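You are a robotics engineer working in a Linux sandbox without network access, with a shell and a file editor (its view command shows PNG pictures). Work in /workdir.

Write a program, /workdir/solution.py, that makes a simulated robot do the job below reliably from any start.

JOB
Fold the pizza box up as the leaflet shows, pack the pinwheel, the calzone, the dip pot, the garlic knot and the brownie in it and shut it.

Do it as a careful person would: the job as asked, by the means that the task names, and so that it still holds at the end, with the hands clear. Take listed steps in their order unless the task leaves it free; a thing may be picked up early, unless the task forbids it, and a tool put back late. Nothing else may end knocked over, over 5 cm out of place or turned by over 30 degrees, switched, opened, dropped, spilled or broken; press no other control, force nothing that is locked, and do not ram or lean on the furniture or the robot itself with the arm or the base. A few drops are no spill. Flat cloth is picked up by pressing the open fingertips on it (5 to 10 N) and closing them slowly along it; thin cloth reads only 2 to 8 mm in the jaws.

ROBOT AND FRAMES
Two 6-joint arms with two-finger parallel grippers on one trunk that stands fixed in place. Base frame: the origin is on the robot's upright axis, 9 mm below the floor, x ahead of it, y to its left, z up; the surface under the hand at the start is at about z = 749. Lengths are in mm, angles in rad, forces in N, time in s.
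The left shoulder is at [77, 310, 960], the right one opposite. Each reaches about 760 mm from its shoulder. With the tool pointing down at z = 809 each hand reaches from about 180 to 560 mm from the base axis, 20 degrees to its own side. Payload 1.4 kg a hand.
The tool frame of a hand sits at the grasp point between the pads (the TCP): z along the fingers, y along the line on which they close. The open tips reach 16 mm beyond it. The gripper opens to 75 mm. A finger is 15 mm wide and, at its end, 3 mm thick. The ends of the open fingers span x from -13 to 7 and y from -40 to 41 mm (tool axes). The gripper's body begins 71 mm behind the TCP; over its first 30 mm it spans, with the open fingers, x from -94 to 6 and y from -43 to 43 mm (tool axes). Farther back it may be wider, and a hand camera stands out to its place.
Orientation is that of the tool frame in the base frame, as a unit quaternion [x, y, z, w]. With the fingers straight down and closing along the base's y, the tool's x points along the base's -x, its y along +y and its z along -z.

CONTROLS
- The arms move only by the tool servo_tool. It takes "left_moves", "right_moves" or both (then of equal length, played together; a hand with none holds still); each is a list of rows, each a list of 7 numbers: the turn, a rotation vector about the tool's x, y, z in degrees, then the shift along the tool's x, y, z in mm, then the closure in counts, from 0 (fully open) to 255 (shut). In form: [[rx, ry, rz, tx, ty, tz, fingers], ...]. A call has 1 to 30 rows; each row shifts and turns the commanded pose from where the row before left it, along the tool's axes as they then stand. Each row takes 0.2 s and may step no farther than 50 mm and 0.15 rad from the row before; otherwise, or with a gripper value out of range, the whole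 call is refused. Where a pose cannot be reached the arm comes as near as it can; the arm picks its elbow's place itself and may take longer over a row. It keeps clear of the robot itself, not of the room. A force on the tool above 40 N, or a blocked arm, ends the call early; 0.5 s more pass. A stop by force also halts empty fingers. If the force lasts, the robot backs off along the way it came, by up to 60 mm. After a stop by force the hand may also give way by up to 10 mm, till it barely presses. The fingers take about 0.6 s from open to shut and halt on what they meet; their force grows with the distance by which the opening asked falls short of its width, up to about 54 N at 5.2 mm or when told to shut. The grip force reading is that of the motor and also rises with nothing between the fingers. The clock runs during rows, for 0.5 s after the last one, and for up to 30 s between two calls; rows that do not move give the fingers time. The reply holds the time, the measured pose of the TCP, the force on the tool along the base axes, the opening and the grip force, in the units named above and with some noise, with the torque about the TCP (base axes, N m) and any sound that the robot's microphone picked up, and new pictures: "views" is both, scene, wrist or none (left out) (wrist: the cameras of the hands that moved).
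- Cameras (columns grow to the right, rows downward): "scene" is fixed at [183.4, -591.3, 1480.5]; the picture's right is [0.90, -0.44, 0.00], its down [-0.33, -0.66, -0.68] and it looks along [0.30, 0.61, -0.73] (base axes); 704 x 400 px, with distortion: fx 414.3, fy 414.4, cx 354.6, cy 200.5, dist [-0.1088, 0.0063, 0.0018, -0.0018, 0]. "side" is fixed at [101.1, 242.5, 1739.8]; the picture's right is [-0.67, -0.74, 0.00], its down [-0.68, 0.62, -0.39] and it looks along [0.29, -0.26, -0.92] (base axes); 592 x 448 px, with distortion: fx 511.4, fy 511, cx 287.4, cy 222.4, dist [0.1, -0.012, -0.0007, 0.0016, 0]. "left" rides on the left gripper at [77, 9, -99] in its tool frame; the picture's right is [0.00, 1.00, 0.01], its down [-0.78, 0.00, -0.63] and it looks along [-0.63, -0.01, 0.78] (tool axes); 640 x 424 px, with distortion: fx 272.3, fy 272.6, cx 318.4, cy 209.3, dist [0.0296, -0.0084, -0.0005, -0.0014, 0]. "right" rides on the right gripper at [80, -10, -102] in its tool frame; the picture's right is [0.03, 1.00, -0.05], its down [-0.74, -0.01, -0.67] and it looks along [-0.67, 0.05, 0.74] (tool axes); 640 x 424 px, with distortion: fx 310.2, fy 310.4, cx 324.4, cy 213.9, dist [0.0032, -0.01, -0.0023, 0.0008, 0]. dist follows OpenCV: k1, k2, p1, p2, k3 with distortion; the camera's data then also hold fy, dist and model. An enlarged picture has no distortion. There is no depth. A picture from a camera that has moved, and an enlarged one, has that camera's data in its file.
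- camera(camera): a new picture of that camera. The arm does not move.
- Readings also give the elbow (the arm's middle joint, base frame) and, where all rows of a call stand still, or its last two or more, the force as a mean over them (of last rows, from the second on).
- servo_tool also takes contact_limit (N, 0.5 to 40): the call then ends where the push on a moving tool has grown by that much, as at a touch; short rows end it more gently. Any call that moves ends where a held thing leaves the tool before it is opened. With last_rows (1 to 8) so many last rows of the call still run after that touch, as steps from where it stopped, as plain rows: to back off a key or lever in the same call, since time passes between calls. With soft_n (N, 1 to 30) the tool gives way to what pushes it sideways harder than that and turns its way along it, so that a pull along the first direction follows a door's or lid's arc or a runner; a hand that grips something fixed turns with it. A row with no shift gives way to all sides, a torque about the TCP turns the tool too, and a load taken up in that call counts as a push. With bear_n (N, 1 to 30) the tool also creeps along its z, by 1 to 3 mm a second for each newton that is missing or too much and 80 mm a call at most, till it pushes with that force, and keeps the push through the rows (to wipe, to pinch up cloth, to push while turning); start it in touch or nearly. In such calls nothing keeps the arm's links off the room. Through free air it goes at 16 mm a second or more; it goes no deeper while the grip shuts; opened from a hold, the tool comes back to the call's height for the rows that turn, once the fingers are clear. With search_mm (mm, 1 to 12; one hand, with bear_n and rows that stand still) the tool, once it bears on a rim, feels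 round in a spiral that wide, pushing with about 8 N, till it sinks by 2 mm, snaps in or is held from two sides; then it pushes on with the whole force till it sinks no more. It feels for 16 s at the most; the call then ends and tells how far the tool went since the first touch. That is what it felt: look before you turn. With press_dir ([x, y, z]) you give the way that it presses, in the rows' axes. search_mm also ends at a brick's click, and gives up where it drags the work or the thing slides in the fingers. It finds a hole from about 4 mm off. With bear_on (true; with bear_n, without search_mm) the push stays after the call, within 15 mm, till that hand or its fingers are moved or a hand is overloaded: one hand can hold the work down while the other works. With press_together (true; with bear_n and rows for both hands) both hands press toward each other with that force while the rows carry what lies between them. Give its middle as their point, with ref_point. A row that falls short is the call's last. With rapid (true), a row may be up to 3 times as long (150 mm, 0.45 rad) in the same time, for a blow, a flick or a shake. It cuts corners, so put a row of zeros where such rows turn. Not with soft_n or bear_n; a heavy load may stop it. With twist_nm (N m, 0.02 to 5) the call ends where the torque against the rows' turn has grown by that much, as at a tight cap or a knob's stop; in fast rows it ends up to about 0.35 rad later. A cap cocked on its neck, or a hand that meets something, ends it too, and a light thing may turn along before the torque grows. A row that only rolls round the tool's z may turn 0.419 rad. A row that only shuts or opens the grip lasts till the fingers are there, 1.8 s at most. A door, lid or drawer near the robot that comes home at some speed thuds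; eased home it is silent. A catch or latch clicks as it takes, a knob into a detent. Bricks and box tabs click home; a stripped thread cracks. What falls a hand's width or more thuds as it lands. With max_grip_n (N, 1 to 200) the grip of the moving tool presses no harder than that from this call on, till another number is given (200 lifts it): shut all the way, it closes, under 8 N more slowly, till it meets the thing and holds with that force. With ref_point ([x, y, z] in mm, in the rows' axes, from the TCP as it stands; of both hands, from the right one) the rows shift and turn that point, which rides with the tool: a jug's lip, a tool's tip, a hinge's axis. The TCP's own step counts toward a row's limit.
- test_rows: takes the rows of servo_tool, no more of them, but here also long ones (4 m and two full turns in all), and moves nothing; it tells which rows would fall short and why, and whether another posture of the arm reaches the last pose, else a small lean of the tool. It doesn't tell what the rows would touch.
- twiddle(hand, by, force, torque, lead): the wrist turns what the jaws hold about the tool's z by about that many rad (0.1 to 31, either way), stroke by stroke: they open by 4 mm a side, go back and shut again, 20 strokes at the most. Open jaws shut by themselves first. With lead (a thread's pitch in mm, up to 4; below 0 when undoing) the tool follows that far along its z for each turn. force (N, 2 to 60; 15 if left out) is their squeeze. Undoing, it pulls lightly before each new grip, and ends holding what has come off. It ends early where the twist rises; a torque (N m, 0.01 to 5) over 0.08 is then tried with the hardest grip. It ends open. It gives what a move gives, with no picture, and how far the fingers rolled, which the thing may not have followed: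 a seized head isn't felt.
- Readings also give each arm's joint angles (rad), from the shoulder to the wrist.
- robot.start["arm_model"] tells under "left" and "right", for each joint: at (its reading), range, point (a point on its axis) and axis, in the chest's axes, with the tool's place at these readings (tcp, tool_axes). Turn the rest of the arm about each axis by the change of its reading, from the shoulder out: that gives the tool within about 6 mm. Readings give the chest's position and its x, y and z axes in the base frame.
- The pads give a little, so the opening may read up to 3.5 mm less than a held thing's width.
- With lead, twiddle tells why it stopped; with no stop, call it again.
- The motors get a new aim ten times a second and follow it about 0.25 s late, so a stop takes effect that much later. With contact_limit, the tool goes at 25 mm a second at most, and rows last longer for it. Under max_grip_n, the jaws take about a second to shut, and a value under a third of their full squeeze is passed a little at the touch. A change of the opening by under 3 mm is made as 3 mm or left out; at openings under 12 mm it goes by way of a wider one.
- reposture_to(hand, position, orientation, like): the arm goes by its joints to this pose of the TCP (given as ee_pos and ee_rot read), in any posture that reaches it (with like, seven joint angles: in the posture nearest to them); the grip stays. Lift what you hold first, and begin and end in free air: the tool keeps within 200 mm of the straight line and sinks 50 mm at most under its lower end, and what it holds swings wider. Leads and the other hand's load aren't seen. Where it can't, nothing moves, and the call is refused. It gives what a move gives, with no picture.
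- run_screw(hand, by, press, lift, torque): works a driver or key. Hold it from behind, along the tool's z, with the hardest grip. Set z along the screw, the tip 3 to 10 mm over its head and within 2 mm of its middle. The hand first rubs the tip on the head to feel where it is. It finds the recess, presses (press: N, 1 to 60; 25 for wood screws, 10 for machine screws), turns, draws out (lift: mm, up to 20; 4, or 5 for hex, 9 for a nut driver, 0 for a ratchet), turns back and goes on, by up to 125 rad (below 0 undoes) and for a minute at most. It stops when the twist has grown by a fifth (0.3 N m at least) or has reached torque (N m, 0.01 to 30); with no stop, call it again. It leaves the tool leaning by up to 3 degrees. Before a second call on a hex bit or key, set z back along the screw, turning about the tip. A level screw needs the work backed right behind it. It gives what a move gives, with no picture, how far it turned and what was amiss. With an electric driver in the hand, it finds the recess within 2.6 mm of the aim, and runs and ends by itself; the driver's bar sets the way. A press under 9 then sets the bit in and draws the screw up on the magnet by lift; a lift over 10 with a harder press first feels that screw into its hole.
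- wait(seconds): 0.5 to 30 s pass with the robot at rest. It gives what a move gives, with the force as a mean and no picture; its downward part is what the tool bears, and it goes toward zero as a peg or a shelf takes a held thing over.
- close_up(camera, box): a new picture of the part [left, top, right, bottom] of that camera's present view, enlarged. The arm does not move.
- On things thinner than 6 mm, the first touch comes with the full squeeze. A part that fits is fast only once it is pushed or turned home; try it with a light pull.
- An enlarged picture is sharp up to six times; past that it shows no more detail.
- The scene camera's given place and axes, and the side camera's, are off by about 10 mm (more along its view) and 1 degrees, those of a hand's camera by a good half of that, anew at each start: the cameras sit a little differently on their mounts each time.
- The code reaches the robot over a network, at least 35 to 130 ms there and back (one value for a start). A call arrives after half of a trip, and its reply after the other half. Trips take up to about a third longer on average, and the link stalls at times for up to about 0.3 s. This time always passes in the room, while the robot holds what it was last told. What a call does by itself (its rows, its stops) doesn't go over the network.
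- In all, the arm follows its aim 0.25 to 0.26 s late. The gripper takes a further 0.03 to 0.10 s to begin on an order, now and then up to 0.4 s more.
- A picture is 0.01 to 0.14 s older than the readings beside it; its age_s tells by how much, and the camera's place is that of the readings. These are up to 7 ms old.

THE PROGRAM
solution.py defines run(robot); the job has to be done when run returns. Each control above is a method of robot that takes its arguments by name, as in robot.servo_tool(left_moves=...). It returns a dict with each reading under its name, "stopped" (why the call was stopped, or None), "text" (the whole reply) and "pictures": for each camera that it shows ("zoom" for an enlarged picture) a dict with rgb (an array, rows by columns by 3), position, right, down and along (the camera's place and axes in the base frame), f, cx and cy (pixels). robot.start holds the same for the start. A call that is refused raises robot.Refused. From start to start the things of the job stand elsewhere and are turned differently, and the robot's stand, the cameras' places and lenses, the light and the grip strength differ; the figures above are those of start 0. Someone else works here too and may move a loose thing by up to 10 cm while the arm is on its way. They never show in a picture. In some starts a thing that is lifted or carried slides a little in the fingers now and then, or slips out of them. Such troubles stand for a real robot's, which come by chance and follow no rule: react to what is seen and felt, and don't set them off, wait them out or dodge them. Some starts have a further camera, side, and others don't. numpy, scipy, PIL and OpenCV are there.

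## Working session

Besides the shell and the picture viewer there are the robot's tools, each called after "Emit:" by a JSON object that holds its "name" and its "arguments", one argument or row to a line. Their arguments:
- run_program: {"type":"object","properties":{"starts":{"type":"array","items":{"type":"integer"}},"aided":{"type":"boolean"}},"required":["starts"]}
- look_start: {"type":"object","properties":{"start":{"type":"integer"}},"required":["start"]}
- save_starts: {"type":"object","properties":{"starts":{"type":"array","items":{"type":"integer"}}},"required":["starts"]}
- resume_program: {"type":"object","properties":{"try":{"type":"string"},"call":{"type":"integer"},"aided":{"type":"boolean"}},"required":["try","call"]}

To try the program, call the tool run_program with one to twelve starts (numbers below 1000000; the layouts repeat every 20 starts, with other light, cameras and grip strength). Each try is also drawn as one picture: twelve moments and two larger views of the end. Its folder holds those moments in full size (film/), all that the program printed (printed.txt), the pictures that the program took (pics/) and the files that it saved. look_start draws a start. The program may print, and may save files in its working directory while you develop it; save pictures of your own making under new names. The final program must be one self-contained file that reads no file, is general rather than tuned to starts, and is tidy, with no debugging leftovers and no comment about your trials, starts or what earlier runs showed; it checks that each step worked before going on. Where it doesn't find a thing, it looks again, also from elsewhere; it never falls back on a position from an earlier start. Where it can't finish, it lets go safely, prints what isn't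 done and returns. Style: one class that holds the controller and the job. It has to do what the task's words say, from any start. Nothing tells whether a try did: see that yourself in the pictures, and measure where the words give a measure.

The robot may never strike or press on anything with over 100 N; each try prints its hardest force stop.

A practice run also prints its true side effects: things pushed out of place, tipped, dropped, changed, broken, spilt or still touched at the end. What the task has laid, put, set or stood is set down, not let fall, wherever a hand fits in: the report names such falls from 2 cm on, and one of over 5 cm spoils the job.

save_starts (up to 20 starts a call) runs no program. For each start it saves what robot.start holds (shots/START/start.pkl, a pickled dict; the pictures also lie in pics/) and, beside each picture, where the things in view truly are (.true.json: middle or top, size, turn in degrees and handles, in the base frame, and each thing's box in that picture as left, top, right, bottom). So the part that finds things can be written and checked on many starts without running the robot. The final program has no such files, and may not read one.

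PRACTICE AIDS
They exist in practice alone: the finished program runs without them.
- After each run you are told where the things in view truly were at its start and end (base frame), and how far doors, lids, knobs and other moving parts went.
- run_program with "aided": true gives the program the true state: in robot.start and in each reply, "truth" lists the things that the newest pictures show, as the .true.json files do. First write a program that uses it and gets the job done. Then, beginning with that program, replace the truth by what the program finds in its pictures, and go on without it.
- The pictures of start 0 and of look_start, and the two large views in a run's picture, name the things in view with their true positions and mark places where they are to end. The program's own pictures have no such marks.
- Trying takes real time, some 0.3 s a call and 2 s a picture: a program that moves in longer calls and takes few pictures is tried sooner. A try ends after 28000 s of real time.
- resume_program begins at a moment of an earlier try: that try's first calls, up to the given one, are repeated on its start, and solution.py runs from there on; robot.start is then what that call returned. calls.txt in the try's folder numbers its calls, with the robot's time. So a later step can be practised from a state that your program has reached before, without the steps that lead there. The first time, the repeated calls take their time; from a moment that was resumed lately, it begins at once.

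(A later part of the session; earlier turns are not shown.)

```bash
cd /workdir && cat src/c_motion.py
```

```text
class Trouble(Exception):
    """A step could not be done as planned."""


class PizzaBoxJob:
    """The controller of the two arms and the job itself."""

    def __init__(self, robot):
        self.robot = robot
        self.reading = robot.start
        self.heard = ""
        self.opening = {hand: OPEN for hand in SIDE}
        self.command = {hand: chain(hand, self.joints(hand))[:2] for hand in SIDE}
        self.errors = {hand: unpack_errors(np.zeros(ERROR_COUNT)) for hand in SIDE}
        self.friction = {hand: FRICTION.copy() for hand in SIDE}
        self.bias = {hand: np.zeros(6) for hand in SIDE}
        self.fixed, self.mount = {}, {}
        for name, picture in robot.start["pictures"].items():
            view = self.as_view(name, picture)
            if name in SIDE:
                tip, axes = self.command[name]
                self.mount[name] = (axes.T @ (view["position"] - tip), axes.T @ view["axes"])
            else:
                self.fixed[name] = view
        self.box = dict.fromkeys([*PANELS, *PLACE], 0.0)
        self.blocks = {"plate": PLATE, "trunk": TRUNK}
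        self.table_edge = None
        self.food = {}
        self.random = np.random.default_rng(0)

    # ------------------------------------------------------------------ moving

    def joints(self, hand):
        """The motors' angles, sharpened by the finer reading of the tool's place."""
        j, s = self.reading[hand + "_joint angles"], -SIDE[hand]
        q = np.array([s * j[0], j[1], j[3], j[4], s * (j[5] - np.pi / 2), s * j[6]])
        axes = chain(hand, q)[1]
        fine = inverse(hand, self.reading[hand + "_ee_pos"] + axes @ TIP, axes)
        return fine if np.max(np.abs(fine - q)) < 0.02 else q

    def width(self, hand):
        return self.reading[hand + "_gripper_width"]

    def lag(self, hand):
        """How far each motor is from its command."""
        return self.joints(hand) - inverse(hand, *self.command[hand])

    def pose(self, hand):
        """The true place of the fingertip and the true axes of the tool."""
        lag = np.clip(self.lag(hand) / (0.5 * FRICTION), -1, 1)
        flex = GEAR_FLEX * (self.lag(hand) - np.clip(self.lag(hand), -FRICTION, FRICTION))
        return true_pose(hand, self.joints(hand) + flex, self.errors[hand], lag)

    def motor_angles(self, hand, tip, axes):
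        """What the motors read when the fingertip truly has this pose."""
        lean = turned(self.errors[hand]["lean"])
        q = inverse(hand, (tip - shoulder(hand)) @ lean + shoulder(hand), lean.T @ axes)
        return q - reading_error(hand, q, self.errors[hand])

    def rows(self, poses):
        """The rows of one call that lead the hands from their commands through poses of the fingertips."""
        moves = {hand + "_moves": [] for hand in poses}
        for hand, way in poses.items():
            closure = int(round(255 * (1 - self.opening[hand] / OPEN)))
            for (p0, r0), (p1, r1) in zip([self.command[hand], *way], way[:ROWS]):
                row = [*np.degrees(turn_of(r0.T @ r1)), *(r0.T @ (p1 - r1 @ TIP - p0) + TIP)]
                moves[hand + "_moves"].append([*map(float, row), closure])
        return moves

    def reachable(self, poses):
        """Commanded poses in steps that rows can take, drawn back a little where the robot would meet itself."""
        for _ in range(5):
            poses = {hand: between(self.command[hand], way, 46, 0.145) for hand, way in poses.items()}
            count = max(map(len, poses.values()))
            poses = {hand: way + way[-1:] * (count - len(way)) for hand, way in poses.items()}
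            verdict = self.robot.test_rows(**self.rows(poses))["text"]
            shorts = re.findall(r"(\w+) hand would fall short: row ([\d, ]+)\(row \d+: (.*?);", verdict)
            if not shorts:
                return poses
            self.note("SHORT", verdict[:110], np.int32(np.degrees(inverse(shorts[0][0], *poses[shorts[0][0]][int(shorts[0][1].split(",")[0]) - 1]))))
            for hand, numbers, reason in shorts:
                away = 4 * (SIDE[hand] * ALONG if "other arm" in reason else ACROSS)
                for number in numbers.split(","):
                    tip, axes = poses[hand][int(number) - 1]
                    poses[hand][int(number) - 1] = (tip + away, axes)
        raise Trouble(reason)

    def play(self, tracks, squeeze=200):
        """Send lists of commanded joint angles, one entry a row, to one or both arms."""
        reach = LOWER - [0, 0, 0.12, 0, 0, 0]
        poses = {hand: [chain(hand, np.clip(q, reach, UPPER))[:2] for q in tracks[hand]] for hand in tracks}
        while any(poses.values()):
            poses, done = self.reachable(poses), ROWS
            self.reading = self.robot.servo_tool(**self.rows(poses), max_grip_n=squeeze)
            self.command.update({hand: way[:done][-1] for hand, way in poses.items()})
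            self.heard += "".join(re.findall(r"heard:.*", self.reading["text"]))
            stopped = self.reading["stopped"] or "".join(re.findall(r".*out of reach", self.reading["text"]))
            if stopped:
                self.command = {hand: chain(hand, self.joints(hand))[:2] for hand in SIDE}
                if "left the tool" not in stopped:
                    raise Trouble(stopped)
                done = int(re.search(r"\d+", stopped + " 1")[0])
            poses = {hand: way[done:] for hand, way in poses.items()}

    def settle(self, hand):
        """Give a free arm its command outright, so that later rows count from a known pose."""
        tip, axes = self.command[hand]
        self.reading = self.robot.reposture_to(
            hand=hand, position=(tip - axes @ TIP).tolist(), orientation=Rotation.from_matrix(axes).as_quat().tolist(),
            like=[float(angle) for angle in self.reading[hand + "_joint angles"]])

    def lead(self, hand, q, way):
        """What a command needs beyond q for joints that move that way (-1 to 1) to get there."""
        friction = self.friction[hand].copy()
        friction[1] *= 0.3 + 0.075 * abs(gravity_torques(hand, q)[1])
        return friction * way + self.bias[hand]

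    def track(self, hand, stops, step, rest):
        """Commands that take the fingertip through stops: place, axes and perhaps force and torque."""
        q0, way, track = self.joints(hand), np.zeros(6), []
        for tip, axes, *load in between(self.pose(hand), stops, step, min(0.12, step / 100)):
            q = self.motor_angles(hand, tip, axes)
            way = np.clip(way + (q - q0) / np.radians(0.15), -1, 1)
            track.append(q + self.lead(hand, q, way) + overreach(hand, q, *load))
            q0 = q
        return track + track[-1:] * rest

    def move(self, hand, *stops, step=20, rest=0, squeeze=200):
        self.play({hand: self.track(hand, stops, step, rest)}, squeeze)

    def insist(self, hand, stops, step, most, squeeze=200, hold=None):
        """Push through stops one by one, aiming up to most farther where the hand falls behind.

        If the other hand holds the work at the stop hold, it resists being dragged, and the stops follow it.
        """
        other, extra, resist = OTHER[hand], NONE, NONE
        anchor = self.pose(other)[0]

        def drift():
            return (self.pose(other)[0] - anchor) * [1, 1, 0]

        for tip, *rest in stops:
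            tracks = {hand: self.track(hand, [(tip + drift() + extra, *rest)], step, 0)}
            if hold and np.linalg.norm(drift()) > 3:
                resist = capped(resist - 1.5 * drift(), 30)
                tracks[other] = self.track(other, [(hold[0] + resist, *hold[1:])], 44, 0)[-1:]
            self.play(tracks, squeeze)
            self.note("   insist", np.int32(np.round(np.r_[(tip + drift() - self.pose(hand)[0]) @ rz(self.box["yaw"]), np.linalg.norm(drift())])))
            if np.linalg.norm(drift()) > 30:
                raise Trouble("the box slides away")
            extra = capped(extra + 0.6 * (tip + drift() - self.pose(hand)[0]), most)

    def surroundings(self, hand, tips, axes, width, load=(), apart=None):
        """How far the arm is from itself, the robot's plate, the tray and the leaflet at these poses."""
        q = self.motor_angles(hand, tips, axes)
        balls = arm_balls(hand, tips, axes, width)
        lower, upper = balls[..., :-UPPER_ARM, :], balls[..., -UPPER_ARM:, :]
        gaps = [block_gaps(lower, block).min(-1) for name, block in self.blocks.items() if name != apart]
        camera = np.linalg.norm(upper[..., :3] - (tips + axes @ (BODY_BALLS[-1, :3] - TIP))[..., None, :], axis=-1)
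        as_read = block_gaps(hand_balls(*chain(hand, q + overreach(hand, q, *load))[:2], width), PLATE)
        return np.min([*gaps, as_read.min(-1) - 2, camera.min(-1) - 66], 0)

    def room(self, hand, tips, axes, *more, **named):
        """As surroundings, and also from the limits of its joints."""
        q = self.motor_angles(hand, tips, axes)
        limits = np.minimum(150 * slack(q) - 7, 60 * (q[..., 2] - LOWER[2]))
        return np.minimum(self.surroundings(hand, tips, axes, *more, **named), limits)

    def clearance(self, hand, tips, axes, width, other=None):
        """As surroundings, and also from the table, the box and the other arm in its present or a given pose."""
        balls, frames = arm_balls(hand, tips, axes, width), panel_frames(self.box)
        others = arm_balls(OTHER[hand], *(other or self.pose(OTHER[hand]))[:2], self.opening[OTHER[hand]])
        gaps = [panel_gaps(balls, frames, name) for name in PANELS]
        gaps += [ball_gaps(balls, others), balls[..., 2] - balls[..., 3] - self.box["z"] - 25]
        return np.minimum(np.min(gaps, (0, -1)), self.surroundings(hand, tips, axes, width))

    def free_way(self, hand, goal, other=None):
        """Poses that lead to goal along a straight line of the joints, bent round what is in the way."""
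        start, width = self.pose(hand), max(self.opening[hand], self.width(hand))
        q0, q1 = inverse(hand, *start), inverse(hand, *goal[:2])
        count = int(max(np.linalg.norm(goal[0] - start[0]) / 28, np.max(np.abs(q1 - q0)) / 0.115)) + 3
        tips, turns, _, _ = chain(hand, np.linspace(q0, q1, count))
        tips[:, 2] = np.maximum(tips[:, 2], min(start[0][2], goal[0][2]))
        share = np.linspace(0, 1, count)[1:-1, None]
        arches = np.sin(np.pi * share) ** 0.6 * np.c_[1 - share, share]
        ends = self.clearance(hand, tips[[0, -1]], turns[[0, -1]], width, other)
        wanted = np.minimum(np.min(ends + 7 * count * np.c_[share, 1 - share] - 7, 1), 26)
        bulges = np.array([0, 40, 80, 140])[:, None, None] * np.array([UP, UP])
        for spread in (70, 90, 50, 90, 50, 30, 90, 50, 30, 20):
            q = self.motor_angles(hand, tips[1:-1] + arches @ bulges, turns[1:-1] + 0 * bulges[:, :1, None])
            q = inverse(hand, tips[1:-1] + arches @ bulges, turns[1:-1]) + np.clip(q, LOWER + 0.04, UPPER - 0.04) - q
            ways = chain(hand, q)[:2]
            gaps = self.clearance(hand, *ways, width, other)
            lacks = np.maximum(wanted - gaps, 0)
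            best = np.argmin(np.sum(lacks ** 2, 1) + np.linalg.norm(bulges, axis=(1, 2)) / 2)
            if lacks[best].max() < 7:
                break
            bulges = bulges[best] + self.random.normal(0, spread, (24, 2, 3)) * (np.arange(24) > 0)[:, None, None]
        if np.any((lacks[best] > 10) & (gaps[best] < 3)):
            raise Trouble(f"the {hand} arm has no free way")
        return [*zip(ways[0][best], ways[1][best]), goal[:2]]

    def swing(self, goals, rest=0, squeeze=200):
        """Take one or both hands to poses through free air; where their ways cross, one after the other."""
        def balls(hand, *poses):
            return np.concatenate([arm_balls(hand, *pose[:2], OPEN) for pose in poses])

        def go(ways):
            self.play({hand: self.track(hand, way, 44, rest) for hand, way in ways.items()}, squeeze)

        gaps = {hand: ball_gaps(balls(hand, goal), balls(OTHER[hand], self.pose(OTHER[hand]))).min()
                for hand, goal in goals.items()}
        order = sorted(goals, key=gaps.get, reverse=True)
        if len(goals) > 1 and min(gaps.values()) > 25:
            ways = {hand: self.free_way(hand, goal, goals[OTHER[hand]]) for hand, goal in goals.items()}
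            if ball_gaps(*(balls(hand, *way[::-2]) for hand, way in ways.items())).min() > 20:
                return go(ways)
        if gaps[order[0]] < 20:
            self.play({OTHER[order[0]]: self.track(OTHER[order[0]], self.free_way(OTHER[order[0]], self.parking(OTHER[order[0]])), 44, 0)})
        for hand in order:
            go({hand: self.free_way(hand, goals[hand])})

    def parking(self, hand):
        """A pose to the side in which the arm hides little of the table from the scene camera."""
        table = np.array([(x, y, 760.0) for x in range(200, 600, 40) for y in range(-350, 351, 50)])
        poses = [(np.array([x, y * SIDE[hand], 990.0]), facing(180 + turn * SIDE[hand]))
                 for x, y, turn in ((230, 520, 40), (130, 560, 60), (330, 500, 30), (400, 450, 20))]
        return min(poses, key=lambda pose: behind_balls(self.fixed["scene"]["position"], table,
                                                        arm_balls(hand, *pose, OPEN)).sum() // 8)

    def park(self, *hands):
        self.swing({hand: self.parking(hand) for hand in hands})

    def at(self, x, y, z):
        """A point of the box frame in the base frame."""
        return self.along([x, y, z]) + [self.box["x"], self.box["y"], self.box["z"]]

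    def along(self, vector):
        """A direction or axes of the box frame in the base frame."""
        return rz(self.box["yaw"]) @ np.asarray(vector, float)

    def local(self, point):
        """A point of the base frame in the box frame."""
        return (point - self.at(0, 0, 0)) @ rz(self.box["yaw"])

    def placed(self, stops):
        """Stops of the box frame in the base frame."""
        return [(self.at(*tip), *map(self.along, rest)) for tip, *rest in stops]

    def approach(self, routine):
        """Swing the hands to where they begin a routine."""
        firsts = openers(routine)
        self.opening.update({hand: part["opening"] for hand, part in firsts.items()})
        self.swing({hand: self.placed(part["stops"])[0] for hand, part in firsts.items()})

    def perform(self, routine):
        last = {}
        for part in routine:
            hand, stops = part["hand"], self.placed(part["stops"])
            self.opening[hand], last[hand] = part["opening"], stops[-1]
            if part["firm"]:
                self.insist(hand, stops, part["step"], part["firm"], hold=last.get(OTHER[hand]))
            else:
                self.move(hand, *stops, step=part["step"], rest=part["rest"], squeeze=part["squeeze"])
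            self.tr(part)
```

```bash
cd /workdir && cat src/g_job.py
```

```text
    # ------------------------------------------------------------------ making room

    def margins(self, routine, shapes, places):
        """The room that a routine and these shapes of the box have with the box at each of places."""
        turns, margins = rz(places[:, 3]), np.full(len(places), 99.0)
        normal, edge = self.table_edge
        ends = places[:, None, :3] + np.array([[0, -130, 0], [0, 130, 0]]) @ np.swapaxes(turns, 1, 2)
        margins = np.minimum(margins, np.min(ends @ normal, 1) - edge - 65)
        for shape in shapes:
            margins = np.minimum(margins, self.box_room(shape, places))
        for part in routine:
            for tip, axes, *load in part["stops"][::-1][::1 + len(part["stops"]) // 6]:
                alive = margins > min(-15, margins.max() - 1)
                tips = places[alive, :3] + turns[alive] @ tip
                room = self.room(part["hand"], tips, turns[alive] @ axes, part["opening"], [turns[alive] @ v for v in load])
                margins[alive] = np.minimum(margins[alive], room)
        return margins

    @staticmethod
    def crowding(routine, places):
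        """How near the arms come to each other in a routine, with the box at each of places."""
        turns, balls, gaps = rz(places[:, 3]), {}, [np.full(len(places), 99.0)]
        for part in [*openers(routine).values(), *routine]:
            for tip, axes, *_ in part["stops"][::-1][::1 + len(part["stops"]) // 6]:
                balls[part["hand"]] = arm_balls(part["hand"], places[:, :3] + turns @ tip, turns @ axes, part["opening"])
                if len(balls) == 2:
                    gaps.append([ball_gaps(*pair).min() for pair in zip(*balls.values())])
        return np.min(gaps, 0) + 3

    def box_room(self, shape, places):
        """How far the box is from the things round it, at each of places."""
        points = folded({**shape, **dict.fromkeys(PLACE, 0.0)})[::5]
        points = places[:, None, :3] + points @ np.swapaxes(rz(places[:, 3]), 1, 2)
        balls = np.dstack([points, np.zeros(points.shape[:2])])
        return np.min([block_gaps(balls, block) for block in self.blocks.values()] + [530 - np.abs(points[..., 1])], (0, 2))

    def arrange(self, options, shapes):
        """Choose one of the routines that options gives; move the box first if none has room."""
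        for enough in (8, 5, 3, 0, -4):
            here, routines = np.array([[self.box[k] for k in PLACE]]), options()
            forms = [self.box] + [{**self.box, **shape} for shape in shapes]
            margins = [min(self.margins(routine, forms, here)[0], self.crowding(routine, here)[0]) for routine in routines]
            self.note("margins", margins)
            if max(margins) >= enough:
                return routines[np.argmax(margins)]
            shifts = np.r_[self.random.normal(0, [45, 110, 0, 12], (3000, 4)), self.random.normal(0, [15, 30, 0, 4], (700, 4))]
            handles = self.handles()
            grips = [gripping(*handle) for handle in handles] or [sliding(0), sliding(55)]
            carrying = np.array([self.margins(grip, [], here + shifts).clip(max=self.margins(grip, [], here)) for grip in grips])
            on_the_way = np.min([self.box_room(self.box, here + shifts * k) for k in (0.2, 0.4, 0.6, 0.8)], 0)
            free = on_the_way > min(5, self.box_room(self.box, here)[0] - 1)
            free &= carrying.max(0) > min(2, carrying.max() - 1)
            shifts, carrying = shifts[free], carrying[:, free]
            there = np.array([self.margins(routine, forms, here + shifts) for routine in routines])
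            effort = np.linalg.norm(shifts * [1, 1, 0, 3], axis=1) / 25
            few = np.argsort(effort - np.minimum(there.max(0), 20))[:150]
            there = np.minimum(there[:, few], [self.crowding(routine, here + shifts[few]) for routine in routines]).max(0)
            choice = np.argmax(np.minimum(there, 20) - effort[few])
            best = few[choice]
            self.note("move", here[0], "by", shifts[best], there[choice], carrying[:, best])
            if there[choice] > max(margins) + 2:
                if handles:
                    self.carry(here[0] + shifts[best], *handles[carrying[:, best].argmax()])
                else:
                    self.slide(here[0] + shifts[best], 55 * carrying[:, best].argmax())
                self.observe()
        raise Trouble("there is no room to work on the box")

    def slide(self, place, x):
        """Slide the open blank to a place under the shut fingertips of both hands."""
        start, routine = np.array([self.box[k] for k in PLACE]), sliding(x, 8)
        self.begin(routine)
        ways = {hand: [] for hand in SIDE}
        for values in np.linspace(start, place, 6):
            self.box.update(zip(PLACE, values))
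            for part in routine:
                ways[part["hand"]].append(self.placed(part["stops"])[-1])
        goals = {hand: way[-1][0] for hand, way in ways.items()}
        for _ in range(10):
            self.play({hand: self.track(hand, way, 12, 2) for hand, way in ways.items()})
            misses = {hand: (goals[hand] - self.pose(hand)[0]) * [1, 1, 0] for hand in SIDE}
            self.note("   insist", np.int32(np.r_[misses["left"][:2], misses["right"][:2]]))
            if max(map(np.linalg.norm, misses.values())) < 5:
                break
            ways = {hand: [(way[-1][0] + capped(1.5 * misses[hand], 14), *way[-1][1:])] for hand, way in ways.items()}
        ends = {hand: self.pose(hand) for hand in SIDE}
        self.play({hand: self.track(hand, [(tip, axes, -8 * UP, NONE), (tip, axes), (tip + 90 * UP, axes)], 20, 0)
                   for hand, (tip, axes) in ends.items()})

    def carry(self, place, hand, point, axes):
        """Carry the box to a place by a wall."""
        start = np.array([self.box[k] for k in PLACE])
        self.begin(gripping(hand, point, axes))
        way = []
        for values in np.linspace(start, place, 5):
            self.box.update(zip(PLACE, values))
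            way += self.placed([stop(point + 3 * UP, axes)])
        self.move(hand, *way, step=12, rest=1)
        self.insist(hand, way[-1:] * 3, 12, 15)
        self.perform(releasing(hand, point, axes))

    def handles(self):
        """The grips by which the box can be carried as it is now."""
        if self.locked():
            return [("right", FRONT_GRIP, leaning(0))]
        return [(hand, np.array([97.5 * out, 0, 28]), outward(hand, -10)) for hand in SIDE
                for name, out in (("far side", 1), ("near side", -1)) if self.box[name] > 70]

    def begin(self, routine):
        """Go to the start of a routine and perform it, unless the box has been moved meanwhile."""
        self.approach(routine)
        self.confirm_box()
        self.perform(routine)

    # ------------------------------------------------------------------ folding

    def crease(self, name, options, top, wanted, passable, shapes=()):
        """Bend a panel to top, and then as much farther as it takes for it to stay at the angle wanted."""
        for attempt in range(5):
            if self.box[name] >= (wanted - 4 if attempt < 2 else passable):
                return
            self.note("AGAIN" if attempt else "first", name, self.box[name], top)
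            try:
                self.begin(self.arrange(lambda: options(top), shapes))
            except Trouble as trouble:
                self.note("TROUBLE", trouble)
                self.let_go()
            self.observe()
            if self.box[name] > wanted - 25:
                top += np.clip(1.2 * (wanted - self.box[name]), 0, 10)
        if self.box[name] < passable:
            raise Trouble(f"the {name} does not stay folded")

    def fold_sides(self):
        for name in ("far side", "near side"):
            self.crease(name, lambda _: [pinch_side(hand, name) for hand in SIDE], 0, 26, 18)
            self.crease(name, lambda top: [fold_side(hand, name, self.box, top) for hand in SIDE], 147, 88, 80)
            self.mark(name)

    def fold_ears(self):
        for name in ("far back ear", "near back ear", "near front ear", "far front ear"):
            self.crease(name, lambda top: [fold_ear(name, self.box, top)], 153, 87, 72)
            self.mark(name)

    def locked(self):
        return self.box["front wall"] > 80 and self.box["wall top"] + self.box["inner wall"] > 165

    def lock_front(self):
        if self.locked():
            return
        routine = self.arrange(lambda: [sum(fold_front(wall), []) for wall in (-1, 1)], [])
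        self.begin(routine[:-2])
        self.mark("rolled")
        self.heard = ""
        for lean in (0, -5, -10, -15, 5, -8, 8, -15):
            self.perform([act("right", SHUT, stop((0, -98, 10), leaning(lean)), step=8, rest=1)])
            if self.heard.count("click") > 1:
                break
        self.perform(releasing("right", np.array([0, -98, 14]), leaning(0)) + routine[-2:])
        self.observe()
        if not self.locked():
            raise Trouble("the front wall does not lock")
        self.mark("locked")

    def fold_lid(self):
        raised = [{"back wall": angle} for angle in (15, 30, 50, 70, 90)]
        self.crease("back wall", lambda _: [raise_lid(self.box, x) for x in (30, -30)], 90, 30, 22, raised)
        self.mark("raised")
        for name, top, wanted, passable in (("near wing", 157, 89, 83), ("far wing", 157, 89, 83), ("flap", 100, 56, 45)):
            self.crease(name, lambda top: [held(fold_lid_edge(name, self.box, top, tilt)) for tilt in (12, 22, 32)],
                        top, wanted, passable)
            self.mark(name)

    # ------------------------------------------------------------------ packing

    def packed(self, name):
        return name in self.food and np.max(np.abs(self.local(self.food[name][:3])[:2])) < 80

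    def elbow_room(self, name, hand, tips, axes, width):
        """How far the hand and its arm are from the table, the box and all the food but name."""
        balls, frames = arm_balls(hand, tips, axes, width)[..., :-UPPER_ARM, :], panel_frames(self.box)
        body = balls[..., 2 * len(FINGER_BALLS):, :]
        body[..., 3] += 6
        gaps = [panel_gaps(balls, frames, panel).min(-1) for panel in PANELS if panel != "base"]
        gaps += [ball_gaps(balls, food_balls(other, piece)).min(-1) for other, piece in self.food.items() if other != name]
        return np.min([*gaps, np.min(body[..., 2] - body[..., 3], -1) - self.box["z"] - 4], 0)

    def grip_width(self, name):
        return np.ptp(FOOD[name][:, 1]) * self.food[name][4]

    def grip_point(self, name, axes):
        return self.food[name][:3] + 4 * UP + (axes @ [2, 0, 8]) * [1, 1, 0]

    def best_grip(self, name, hand, pitch):
        """The best heading at which a hand takes a piece of food, and its merit."""
        headings = np.arange(0, 360, 4.0)
        axes, opening = facing(headings, pitch), min(OPEN, self.grip_width(name) + 22)
        tips, period = self.grip_point(name, axes), SYMMETRY.get(name, 1)
        gaps = [self.room(hand, tips + back * retreat(axes), axes, opening, apart="tray") for back in (0, 75)]
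        gaps += [self.elbow_room(name, hand, tips + back * retreat(axes), axes, opening) for back in (0, 20, 45)]
        gaps = np.min(gaps, 0)
        askew = np.abs((headings - self.food[name][3] + period / 2) % period - period / 2)
        merits = np.minimum(gaps, 14) + 6 * np.minimum(gaps - 4, 0) - askew * period / 270
        return merits.max(), headings[merits.argmax()]

    def best_place(self, name, hand, heading, pitch):
        """The pose that sets a piece down as far toward a free corner of the box as there is room, and its merit."""
        x, y, turn = np.mgrid[-64:65:4.0, -64:65:4.0, 0:360:15.0].reshape(3, -1)
        turn += (self.box["yaw"] - heading) % 15
        piece, period = self.food[name], SYMMETRY.get(name, 1)
        yaw = heading + np.round((piece[3] - heading) / period) * period
        spots = np.c_[x, y, np.full(len(x), CARD)] @ rz(self.box["yaw"]).T + self.at(0, 0, 0)
        pieces = np.c_[spots, yaw + turn, np.full(len(x), piece[4])]
        extent = np.abs(self.local(food_points(name, pieces))[..., :2] - [0, 2]).max(1)
        gaps = 86 - extent.max(1)
        for other in self.food.keys() - {name}:
            gaps = np.minimum(gaps, ball_gaps(food_balls(name, pieces), food_balls(other, self.food[other])).min(1))
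        outward_merit = (np.abs(x) + np.abs(y - 2)) / 8 * (sum(map(self.packed, FOOD)) < len(FOOD) - 1)
        few = np.argsort(-2 * np.minimum(gaps, 5) - outward_merit - self.random.uniform(0, 3, len(x)))[:1500]
        axes = facing(heading + turn[few], pitch)
        tips = spots[few] + self.grip_point(name, axes) - piece[:3] + UP
        opening = self.grip_width(name) + 9
        gaps = np.min([gaps[few], self.elbow_room(name, hand, tips, axes, opening),
                       *(self.room(hand, tips + rise * UP, axes, opening) - 2 for rise in (0, 75))], 0)
        merits = 0.2 * np.minimum(gaps, 12) + np.minimum(gaps - 5, 0) + 5 * np.minimum(gaps - 1, 0) + outward_merit[few]
        best = merits.argmax()
        return merits[best], gaps[best], (tips[best], axes[best]), pieces[few[best]]

    def plan_fetch(self, name):
        """The hand, the grip and the place for a piece of food."""
        grips = [(merit + pitch / 5, hand, heading, pitch) for hand in SIDE for pitch in (-5, -18, -28, -36, -44, -50)
                 for merit, heading in [self.best_grip(name, hand, pitch)]]
        plans = []
        for merit, hand, heading, pitch in sorted(grips, reverse=True)[:5]:
            if not plans or merit + 15 > max(plan[0] for plan in plans):
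                more, gap, pose, piece = self.best_place(name, hand, heading, pitch)
                plans.append((merit + more, gap, hand, facing(heading, pitch), pose, piece))
                self.note("  plan", name, hand, heading, pitch, merit, more, gap, self.local(piece[:3]))
        return max(plans, key=lambda plan: plan[0])

    def take(self, name, hand, axes):
        """Close in on a piece of food under the hand's camera, grip it gently and lift it."""
        self.opening[hand] = min(OPEN, self.grip_width(name) + 22)
        self.park(OTHER[hand])
        self.swing({hand: (self.grip_point(name, axes) + 75 * retreat(axes), axes)}, rest=2)
        for back in (38, 0):
            before = self.food[name]
            if not self.spot(name, [self.look(hand)]) or np.linalg.norm(self.food[name][:2] - before[:2]) > 14:
                self.move(hand, (self.pose(hand)[0] + 50 * UP, axes))
                raise Trouble(f"the {name} has been moved")
            self.insist(hand, [(self.grip_point(name, axes) + (back + more) * retreat(axes), axes) for more in (22, 10, 0, 0)], 10, 8)
        tip = self.grip_point(name, axes)
        self.note("  at grip", self.pose(hand)[0] - tip)
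        self.opening[hand] = SHUT
        self.play({hand: [inverse(hand, *self.command[hand])] * 9}, GENTLE)
        self.note("  gripped", self.width(hand), self.grip_width(name))
        self.move(hand, (tip + 15 * UP, axes), (tip + 30 * UP + 50 * retreat(axes), axes), step=12, squeeze=GENTLE)

    def holds(self, name, hand):
        return self.width(hand) > 0.45 * self.grip_width(name)

    def fetch(self, name):
        """Take a piece of food and set it down in the box."""
        _, gap, hand, axes, (tip, turn), piece = self.plan_fetch(name)
        if gap < -3:
            raise Trouble(f"there is no room for the {name} in the box")
        self.take(name, hand, axes)
        if self.holds(name, hand):
            self.swing({hand: (tip + 75 * UP, turn)}, rest=1, squeeze=GENTLE)
        if not self.holds(name, hand):
            raise Trouble(f"the {name} has slipped from the fingers")
        self.confirm_box()
        self.insist(hand, [(tip + rise * UP, turn) for rise in (58, 45, 25, 10, 0)], 10, 7, GENTLE)
        self.note("  at place", self.pose(hand)[0] - tip, self.width(hand))
        self.opening[hand] = min(OPEN, max(self.width(hand) + 11, self.grip_width(name) + 5))
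        self.play({hand: [inverse(hand, *self.command[hand])] * 3})
        self.move(hand, (tip + 75 * UP, turn), step=12, rest=1)
        self.food[name] = piece
        self.spot(name, [self.look(hand)])

    def find_food(self):
        """Look at the tray and into the box, and find every piece of food."""
        middle, axes, half = self.blocks["tray"]
        tray = middle + np.array([(x, y, 0) for x in (-1, 1) for y in np.linspace(-1, 1, 7)]) * half @ axes.T
        views = self.observe() + self.look_around(tray, 330)
        self.search_food(views)

    def pack(self):
        self.arrange(lambda: [[act(hand, OPEN, stop((x, 0, 8), facing(180, -20))) for x in (-20, 50)] for hand in SIDE], [])
        for _ in range(8):
            self.find_food()
            if all(map(self.packed, FOOD)):
                return
            try:
                for name in FOOD:
                    if name in self.food and not self.packed(name):
                        self.fetch(name)
            except Trouble as trouble:
                self.note("TROUBLE", trouble)
                self.let_go()
        raise Trouble("not packed: " + ", ".join(name for name in FOOD if not self.packed(name)))

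    def let_go(self):
        """Take the load off both hands, open them and lift them clear of the box."""
        for hand in SIDE:
            with suppress(Trouble):
                tip, axes = self.pose(hand)
                self.move(hand, (tip, axes), rest=1, squeeze=GENTLE)
                self.opening[hand] = min(OPEN, self.width(hand) + 20)
                self.move(hand, (tip, axes), (tip, axes), (tip + max(self.box["z"] + 110 - tip[2], 0) * UP, axes))
            with suppress(self.robot.Refused):
                self.settle(hand)

    # ------------------------------------------------------------------ shutting

    def shut(self):
        upright = [{"back wall": 90, "lid": angle} for angle in (0, 45)]
        self.mark("to shut")
        self.crease("lid", lambda _: [shut_lid(self.box)], 90, 91, 85, upright)
        self.mark("shut")
```

```bash
cd /workdir && cat src/d_calib.py src/e_vision.py
```

```text
    # ------------------------------------------------------------------ pictures

    @staticmethod
    def as_view(name, picture):
        axes = np.stack([picture["right"], picture["down"], picture["along"]], 1)
        return {"name": name, "rgb": np.asarray(picture["rgb"]), "axes": turned(turn_of(axes)),
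                "position": np.array(picture["position"], float), "f": picture["f"],
                "fy": picture.get("fy", picture["f"]), "cx": picture["cx"], "cy": picture["cy"],
                "dist": np.array(picture.get("dist", np.zeros(5)), float)}

    def camera_pose(self, hand, tip, axes, errors):
        lens, aim = self.mount[hand]
        return tip + axes @ (lens + errors["lens"]), axes @ turned(errors["aim"]) @ aim

    def look(self, name, points=None):
        """A new picture, enlarged round points if given, with the camera's place as well as it is known."""
        if name in SIDE:
            position, axes = self.camera_pose(name, *self.pose(name), self.errors[name])
        else:
            position, axes = self.fixed[name]["position"], self.fixed[name]["axes"]
        if points is None:
            picture = self.robot.camera(camera=name)["pictures"][name]
        else:
            pixels, size = project(self.fixed[name], points)[0], np.array(self.fixed[name]["rgb"].shape[1::-1])
            frame = np.r_[np.clip(pixels.min(0) - 18, 0, size - 40), np.clip(pixels.max(0) + 18, 40, size)]
            picture = self.robot.close_up(camera=name, box=[int(v) for v in frame])["pictures"]["zoom"]
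        arms = np.concatenate([arm_balls(hand, *self.pose(hand), self.width(hand)) + [0, 0, 0, 1 if hand == name else 6]
                               for hand in SIDE])
        return {**self.as_view(name, picture), "position": position, "axes": axes, "arms": arms}

    # ------------------------------------------------------------------ calibration on the flat blank

    def find_blank(self, views, table):
        """Set the box's pose to where the outline of the flat blank fits the views best."""
        cell = 4.0
        xs, ys = np.arange(-150, 950, cell), np.arange(-800, 900, cell)
        grid = np.stack([*np.meshgrid(xs, ys, indexing="ij"), np.full((len(xs), len(ys)), table)], -1)
        best = (-np.inf, None)
        for view in views:
            pixels, inside = project(view, grid)
            plan = np.log(sample(view["rgb"].min(2).astype(np.float32), pixels) + 40)
            plan = cv2.GaussianBlur(plan, (0, 0), 1.2)
            slope = np.stack(np.gradient(plan), -1)
            slope = np.float32(slope / (np.linalg.norm(slope, axis=-1, keepdims=True) + 0.02) * inside[..., None])
            for yaw in np.arange(-60, 60.1, 1.5):
                r = rz(yaw)[:2, :2]
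                cells = np.round(EDGE_POINTS[:, :2] @ r.T / cell).astype(int)
                low = cells.min(0)
                pattern = np.zeros((*(cells.max(0) - low + 1), 2), np.float32)
                np.add.at(pattern, tuple((cells - low).T), -EDGE_NORMALS[:, :2] @ r.T)
                _, score, _, (j, i) = cv2.minMaxLoc(cv2.matchTemplate(slope, pattern, cv2.TM_CCORR))
                if score > best[0]:
                    best = (score, {"x": xs[i - low[0]], "y": ys[j - low[1]], "z": table - CARD, "yaw": yaw})
        self.box.update(best[1])
        return best[0] / len(EDGE_POINTS)

    def fit_camera(self, view, doubt):
        """The camera's pose in the box frame from the flat blank's outline; doubt is in degrees."""
        turn = self.along(np.eye(3))
        first = turn.T @ (view["position"] - self.at(0, 0, 0))
        hidden = behind_balls(view["position"], folded(self.box), view["arms"]) & (view["name"] in self.fixed)
        view = {**view, "position": first, "axes": turn.T @ view["axes"]}
        light = view["rgb"].min(2).astype(np.float32)
        pixels, inside = project(view, EDGE_POINTS - 12 * EDGE_NORMALS)
        if inside.sum() < 60:
            return None
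        white = np.percentile(sample(light, pixels[inside]), 75)
        dark = cv2.morphologyEx(np.uint8(view["rgb"].max(2) < 0.3 * white), cv2.MORPH_OPEN, np.ones((9, 9)))
        free = 1 - cv2.dilate(dark, np.ones((9, 9)))
        soft = cv2.GaussianBlur(np.clip(light / white, 0.5, 0.9), (0, 0), 2.5)
        scale = 0.015 * np.linalg.norm(EDGE_POINTS - first, axis=1, keepdims=True)
        pairs = np.stack([EDGE_POINTS - scale * EDGE_NORMALS, EDGE_POINTS + scale * EDGE_NORMALS])[:, ::3]

        def contrast(axes):
            pixels, inside = project({**view, "axes": axes}, pairs)
            values = sample(soft, pixels)
            return np.sum(np.clip(values[0] - values[1], -0.15, 0.15) * inside.all(0) * sample(free, pixels[1], 0))

        steps = np.radians(np.linspace(-doubt, doubt, int(doubt / 1.2) * 2 + 1))
        view["axes"] = max((view["axes"] @ turned([a, b, c]) for a in steps for b in steps
                            for c in 0.7 * steps[::2]), key=contrast)
        light = cv2.GaussianBlur(light, (0, 0), 0.7)

        def shifted(x):
            return {**view, "position": view["position"] + x[:3], "axes": view["axes"] @ turned(x[3:] / 200)}

        for reach in (14, 10, 7, 4, 3, 2, 2)[0 if doubt > 4 else 2:]:
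            pixels, inside = project(view, EDGE_POINTS)
            along = unit(project(view, EDGE_POINTS + 0.5 * np.cross(UP, EDGE_NORMALS))[0] - pixels)
            normals = along[:, ::-1] * [-1, 1]
            offsets, strength = self.strongest_edge(light, pixels, normals, reach)
            found = pixels + normals * offsets[:, None]
            inside &= (sample(free, found, 0) > 0) & ~hidden
            use = inside & (strength > 0.03 * white)
            if use.sum() < 60:
                return None

            def misfit(x):
                miss = np.sum((project(shifted(x), EDGE_POINTS[use])[0] - found[use]) * normals[use], 1)
                return np.r_[miss, (view["position"] + x[:3] - first) / 30]

            fit = least_squares(misfit, np.zeros(6), loss="cauchy", f_scale=reach / 5)
            view = shifted(fit.x)
        share = np.sum(np.abs(fit.fun[:-3]) < 0.8) / inside.sum()
        if share < 0.6:
            return None
        spread = np.linalg.inv(fit.jac.T @ fit.jac / 0.6 ** 2 + 1e-4 * np.eye(6)) + 0.3 ** 2 * np.eye(6)
        return {**view, "weight": np.linalg.inv(np.linalg.cholesky(spread)), "white": white, "share": share}

    @staticmethod
    def strongest_edge(image, pixels, normals, reach):
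        """How far along each normal the image darkens most steeply, and by how much."""
        steps = np.arange(-reach - 1, reach + 1.01, 0.5)
        profiles = sample(image, pixels[:, None] + normals[:, None] * steps[:, None], 3)
        drops = profiles[:, :-2] - profiles[:, 2:]
        best, rows = drops[:, 1:-1].argmax(1) + 1, np.arange(len(pixels))
        before, peak, after = drops[rows, best - 1], drops[rows, best], drops[rows, best + 1]
        fine = np.clip(0.25 * (before - after) / np.minimum(before - 2 * peak + after, -1e-6), -0.5, 0.5)
        return steps[best + 1] + fine, peak * (peak >= np.maximum(before, after))

    def find_fingertips(self, hand, view):
        """The pixels of those open fingertips that show against a bright ground."""
        lens, aim = self.mount[hand]
        guesses, _ = project({**view, "position": lens, "axes": aim}, TIP_CORNERS - TIP)
        roots, _ = project({**view, "position": lens, "axes": aim}, [[0, -47, -45], [0, 47, -45]])
        light = cv2.resize(view["rgb"].max(2).astype(np.float32), None, fx=3, fy=3, interpolation=cv2.INTER_CUBIC)
        tips = []
        for index, (guess, root) in enumerate(zip(np.int32(guesses * 3), np.int32(roots * 3))):
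            left, top = guess[0] - 180, max(guess[1] - 180, 0)
            window = light[top:root[1], left:left + 360]
            black = np.percentile(window, 4)
            _, labels, stats, _ = cv2.connectedComponentsWithStats(np.uint8(window < 0.55 * black + 0.45 * view["white"]))
            if len(stats) < 2:
                continue
            ys, xs = np.nonzero(labels == 1 + stats[1:, 4].argmax())
            if ys.min() > 10 and np.ptp(xs[ys < ys.min() + 45]) < 75:
                tips.append((index, (np.array([left + xs[ys < ys.min() + 5].mean() + 0.5, top + ys.min()])) / 3 - 0.5))
        return tips

    def calibration_poses(self, hand, view, count):
        """Varied poses above the blank from which the hand's camera sees much of its outline."""
        random, options = np.random.default_rng(0), []
        for _ in range(3000):
            tip = self.at(*random.uniform([-140, -200, 60], [140, 300, 150]))
            axes = facing(*random.uniform([0, -35], [360, 10])) @ rx(random.uniform(-35, 35))
            q = self.motor_angles(hand, tip, axes)
            lens, aim = self.camera_pose(hand, tip, axes, self.errors[hand])
            if slack(q) < 0.1 or q[2] < 0.7 or min(lens[0], (tip + axes @ [-95, 0, -90])[0], tip[0] - 30) < 210:
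                continue
            pixels, inside = project({**view, "position": lens, "axes": aim}, self.along(EDGE_POINTS.T).T + self.at(0, 0, 0))
            if np.sum(inside & (pixels[:, 1] < 290)) > 230 and self.surroundings(hand, tip, axes, OPEN) > 25:
                options.append((q, tip, axes))
        angles = np.array([option[0] for option in options])
        scaled = angles / angles.std(0)
        chosen = [int(np.argmin(np.linalg.norm(scaled - scaled.mean(0), axis=1)))]
        while len(chosen) < count:
            chosen.append(int(np.argmax(np.linalg.norm(scaled[:, None] - scaled[chosen], axis=2).min(1))))
        return [options[k][1:] for k in sorted(chosen, key=lambda k: angles[k, 5] * SIDE[hand])]

    def survey(self, hand):
        """Look at the flat blank from many poses; note what each tells about the arm."""
        shots, tips, lags = [], [], []
        self.opening[hand] = OPEN
        for tip, axes in self.calibration_poses(hand, self.look(hand), 12):
            before = self.joints(hand)
            self.swing({hand: (tip, axes)}, rest=2)
            q = self.joints(hand)
            lags.append((q - before, self.lag(hand), gravity_torques(hand, q)))
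            shot = self.fit_camera(self.look(hand), 9)
            if shot:
                shots.append({**shot, "q": q, "lag": np.clip(self.lag(hand) / (0.5 * FRICTION), -1, 1)})
                tips += self.find_fingertips(hand, shot)
        self.park(hand)
        moved, lag, load = np.array(lags).transpose(1, 2, 0)
        for j in range(6):
            way = np.sign(moved[j]) * (0.3 + 0.075 * np.abs(load[j]) if j == 1 else 1)
            use = np.abs(moved[j]) > 0.03
            rows = np.r_[np.c_[way, np.ones(len(way))][use], [[1, 0], [0, 1.5]]]
            fit = np.linalg.lstsq(rows, np.r_[-lag[j][use], FRICTION[j], 0], rcond=None)[0]
            self.friction[hand][j], self.bias[hand][j] = fit
        return shots, {k: np.median([p for i, p in tips if i == k], 0) for k in {i for i, _ in tips}}

    def adjust(self, shots, tips, fixed):
        """Fit the errors of both arms and the blank's pose to all that the cameras saw."""
        stacks = {hand: {key: np.array([shot[key] for shot in shots[hand]])
                         for key in ("q", "lag", "weight", "position", "axes")} for hand in SIDE}

        def miss(shot, position, axes, x):
            return np.concatenate([(position - x[:3]) @ rz(x[3]) - shot["position"],
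                                   200 * turn_of(np.swapaxes(shot["axes"], -1, -2) @ rz(-x[3]) @ axes)], -1)

        def arm_misfit(hand, x, vector):
            errors, stack = unpack_errors(vector), stacks[hand]
            poses = self.camera_pose(hand, *true_pose(hand, stack["q"], errors, stack["lag"]), errors)
            misses = apply(stack["weight"], miss(stack, *poses, x))
            misses /= (1 + np.sum(misses ** 2, 1, keepdims=True) / 16) ** 0.3
            middle = np.array([350.0, 200 * SIDE[hand], 850.0])
            drift = true_pose(hand, inverse(hand, middle, DOWN), errors)[0] - middle
            lens, aim = self.camera_pose(hand, TIP, np.eye(3), errors)
            pixels, _ = project({**shots[hand][0], "position": lens, "axes": aim}, TIP_CORNERS)
            return np.concatenate([vector, misses.ravel(), drift / 5,
                                   *((pixels[k] - seen) / 0.7 for k, seen in tips[hand].items())])

        def misfit(x):
            parts = [arm_misfit(hand, x, vector) for hand, vector in zip(SIDE, x[4:].reshape(2, -1))]
            for name, shot in fixed.items():
                parts.append(miss(shot, self.fixed[name]["position"], self.fixed[name]["axes"], x) / [12, 12, 12, 3, 3, 3])
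            return np.concatenate(parts)

        fit = least_squares(misfit, np.r_[[self.box[k] for k in PLACE], np.zeros(2 * ERROR_COUNT)], max_nfev=15)
        self.box.update(zip(PLACE, fit.x))
        self.errors = dict(zip(SIDE, map(unpack_errors, fit.x[4:].reshape(2, -1))))
        for name, shot in fixed.items():
            self.fixed[name].update(position=self.at(*shot["position"]), axes=self.along(shot["axes"]))
        return float(np.sqrt(np.mean(fit.fun ** 2)))

    def sight_blank(self):
        """Find the blank with the fixed cameras; gives their poses in its frame."""
        shots, places = {}, []
        for name in self.fixed:
            view = self.look(name)
            self.find_blank([view], 745.0)
            if shot := self.fit_camera(view, 3):
                turn = view["axes"] @ shot["axes"].T
                yaw = np.degrees(np.arctan2(turn[1, 0], turn[0, 0]))
                places.append([*(view["position"] - turn @ shot["position"]), yaw])
                close = self.look(name, EDGE_POINTS @ turn.T + places[-1][:3])
                close.update(position=self.at(*shot["position"]), axes=self.along(shot["axes"]))
                fine = self.fit_camera(close, 0) or shot
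                shots[name] = {**shot, "position": fine["position"], "axes": fine["axes"]}
                self.note(name, shot["share"], fine["share"], fine["position"] - shot["position"])
        if not shots:
            raise Trouble("the flat blank is not in view")
        self.box.update(zip(PLACE, np.mean(places, 0)))
        return shots

    def calibrate(self):
        """Find the blank and use it to measure how the arms and cameras truly stand."""
        self.park(*SIDE)
        fixed, shots, tips = self.sight_blank(), {}, {}
        for hand in SIDE:
            shots[hand], tips[hand] = self.survey(hand)
            self.note(hand, len(shots[hand]), tips[hand], np.degrees(self.friction[hand]), np.degrees(self.bias[hand]))
        rms = self.adjust(shots, tips, fixed)
        self.note("adjusted", rms, [self.box[k] for k in PLACE])
        self.keep("cal", (shots, tips, fixed))

    # ------------------------------------------------------------------ looking at the table

    def viewpoint(self, hand, points, distance, other):
        """A free pose on the hand's own side from which its camera sees points past the fingers."""
        count, uniform, middle = 3000, self.random.uniform, points.mean(0)
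        axes = facing(uniform(0, 360, count), uniform(-35, 35, count)) @ rx(uniform(-30, 30, count))
        lens, aim = self.camera_pose(hand, NONE, axes, self.errors[hand])
        rays = apply(aim, unit(uniform([-0.4, -0.4, 1], [0.4, -0.1, 1], (count, 3))))
        tips = middle - lens - rays * distance * uniform(0.85, 1.15, (count, 1))
        seen = (points - (tips + lens)[:, None]) @ aim
        u, v = np.abs(seen[..., 0] / seen[..., 2]), seen[..., 1] / seen[..., 2]
        shown = np.mean((u < 0.95) & (v > -0.62) & (v < np.where(u < 0.18, 0.3, np.where(u > 0.6, 0.05, -0.13))), 1)
        q = inverse(hand, tips, axes)
        scores = shown - 0.6 * rays[:, 2] - 0.05 * np.abs(q - self.joints(hand)).max(1)
        wrists = tips - axes @ (TCP + TIP)
        aside = np.minimum(tips[:, 1] * SIDE[hand], wrists[:, 1] * SIDE[hand]) - middle[1] * SIDE[hand]
        order = np.argsort(-scores + 9 * (slack(q) < 0.2) + 9 * (aside < 100))[:80]
        gaps = self.clearance(hand, tips[order], axes[order], OPEN, other)
        hidden = behind_balls(self.fixed["scene"]["position"], points, arm_balls(hand, tips[order], axes[order], OPEN))
        best = order[np.argmax(scores[order] - 0.4 * hidden.mean(1) + 0.1 * np.minimum(gaps, 28))]
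        return tips[best], axes[best]

    def look_around(self, points, distance):
        """Pictures of points from the cameras of both hands and from the fixed ones."""
        self.opening = {hand: OPEN for hand in SIDE}
        for _ in range(6):
            with suppress(Trouble):
                right = self.viewpoint("right", points, distance, self.parking("left"))
                self.swing({"right": right, "left": self.viewpoint("left", points, distance, right)}, rest=2)
                break
        return [self.look(hand) for hand in SIDE] + [self.look(name, points) for name in self.fixed]

    def in_sight(self, view, points):
        """The pixels of points, and which of them are in the picture and not behind an arm."""
        pixels, inside = project(view, points)
        hidden = behind_balls(view["position"], points.reshape(-1, 3), view["arms"])
        return pixels, inside & ~hidden.reshape(inside.shape)

    def bare_table(self, view, grid):
        """For points on the table: from 0 where a view shows card or metal to 1 for wood, and a weight."""
        rgb = cv2.GaussianBlur(view["rgb"].astype(np.float32), (0, 0), 1.0)
        warmth = np.log((rgb[..., 0] + 25) / (rgb[..., 2] + 25))

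        def typical(offset):
            pixels, seen = self.in_sight(view, folded(self.box, EDGE_POINTS + offset * EDGE_NORMALS))
            return np.median(sample(warmth, pixels[seen])) if seen.sum() > 30 else 0.0

        card = typical(-12)
        contrast = max(typical(12) - card, 0.001)
        pixels, seen = self.in_sight(view, grid)
        return np.clip((sample(warmth, pixels) - card) / (0.8 * contrast), 0, 1), seen * contrast ** 2

    def map_table(self, views):
        """Find the tray, the leaflet that stands behind it, and the table's edge."""
        cell = 3.0
        grid = np.moveaxis(np.mgrid[300:900:cell, -600:600:cell, 0:1], 0, -1)[:, :, 0] + self.box["z"] * UP
        plans, weights = np.swapaxes([self.bare_table(view, grid + 3 * UP) for view in views], 0, 1)
        wood = (np.sum(plans * weights, 0) + 0.002) / (np.sum(weights, 0) + 0.003)
        frames, spots = panel_frames(self.box), np.dstack([grid, np.full(wood.shape, 3.0)])
        wood[np.min([panel_gaps(spots, frames, name) for name in PANELS], 0) < 0] = 1
        wood = cv2.GaussianBlur(np.float32(wood), (0, 0), 1.0)

        def step(points, normal):
            inner, outer = (sample(wood.T, (points + side * normal - grid[0, 0]) / cell) for side in (-5, 5))
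            return np.mean(outer - inner, -1)

        best, rim = (-np.inf,), np.moveaxis(np.mgrid[-180:181:cell, -270:271:cell, 0:1], 0, -1)[:, :, 0]
        for yaw in np.arange(-36, 36.1, 1.0):
            out = np.max(np.abs(rim @ rz(yaw))[..., :2] - [46, 210], -1)
            pattern = (out > 0) * (out < 15) * 1.0 - (out < 0) * (out > -18)
            _, score, _, (j, i) = cv2.minMaxLoc(cv2.filter2D(wood - 1, -1, np.float32(pattern)))
            best = max(best, (score, yaw, i, j))
        axes, middle, half = rz(best[1]), grid[best[2:]].copy(), np.array([46.0, 210.0, 30.0])
        for k, reach in ((1, 60), (0, 15)):
            line = np.linspace(-0.8, 0.8, 25)[:, None] * half[1 - k] * axes[:, 1 - k]
            sizes = half[k] + np.arange(-reach, reach + 1)
            low, high = (sizes[step(middle + line + sizes[:, None, None] * way, way).argmax()]
                         for way in (-axes[:, k], axes[:, k]))
            middle, half[k] = middle + (high - low) / 2 * axes[:, k], (high + low) / 2
        self.blocks["tray"] = (middle, axes, half)
        self.table_edge = (axes[:, 0], np.min(folded(self.box) @ axes[:, 0]))
        line = np.linspace(-220, 220, 45)[:, None] * ALONG
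        foot, turn = max(((middle + (half[0] + gap) * axes[:, 0], rz(best[1] + yaw))
                          for gap in range(8, 120, 3) for yaw in range(-20, 21)),
                         key=lambda edge: step(edge[0] + line @ edge[1].T, -edge[1][:, 0]))
        self.blocks["leaflet"] = (foot + turn @ ry(14) @ [100, 0, 0], turn @ ry(14), np.array([100.0, 330.0, 380.0]))
        self.keep("wood", wood)
        self.note("tray", middle, best[1], half, "leaflet", (foot - middle) @ axes[:, 0] - half[0])

    def survey_table(self):
        strip = np.array([self.at(x, y, 0) for x in (110, 230, 330) for y in range(-200, 401, 100)])
        self.map_table([self.look(name) for name in self.fixed] + self.look_around(strip, 380)[:2])

    def confirm_box(self):
        """Check from where the hands are that the box still stands where it was seen."""
        before = dict(self.box)
        self.track_box([self.look(name) for name in (*SIDE, "scene")])
        if np.max(np.linalg.norm(folded({**before, **{k: self.box[k] for k in PLACE}}) - folded(before), axis=1)) > 10:
            raise Trouble("the box has been moved")
        self.box = before

    def observe(self):
        """Measure where the box stands and how far each panel is folded."""
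        views = self.look_around(folded(self.box)[::12], 370)
        self.track_box(views)
        return views
```

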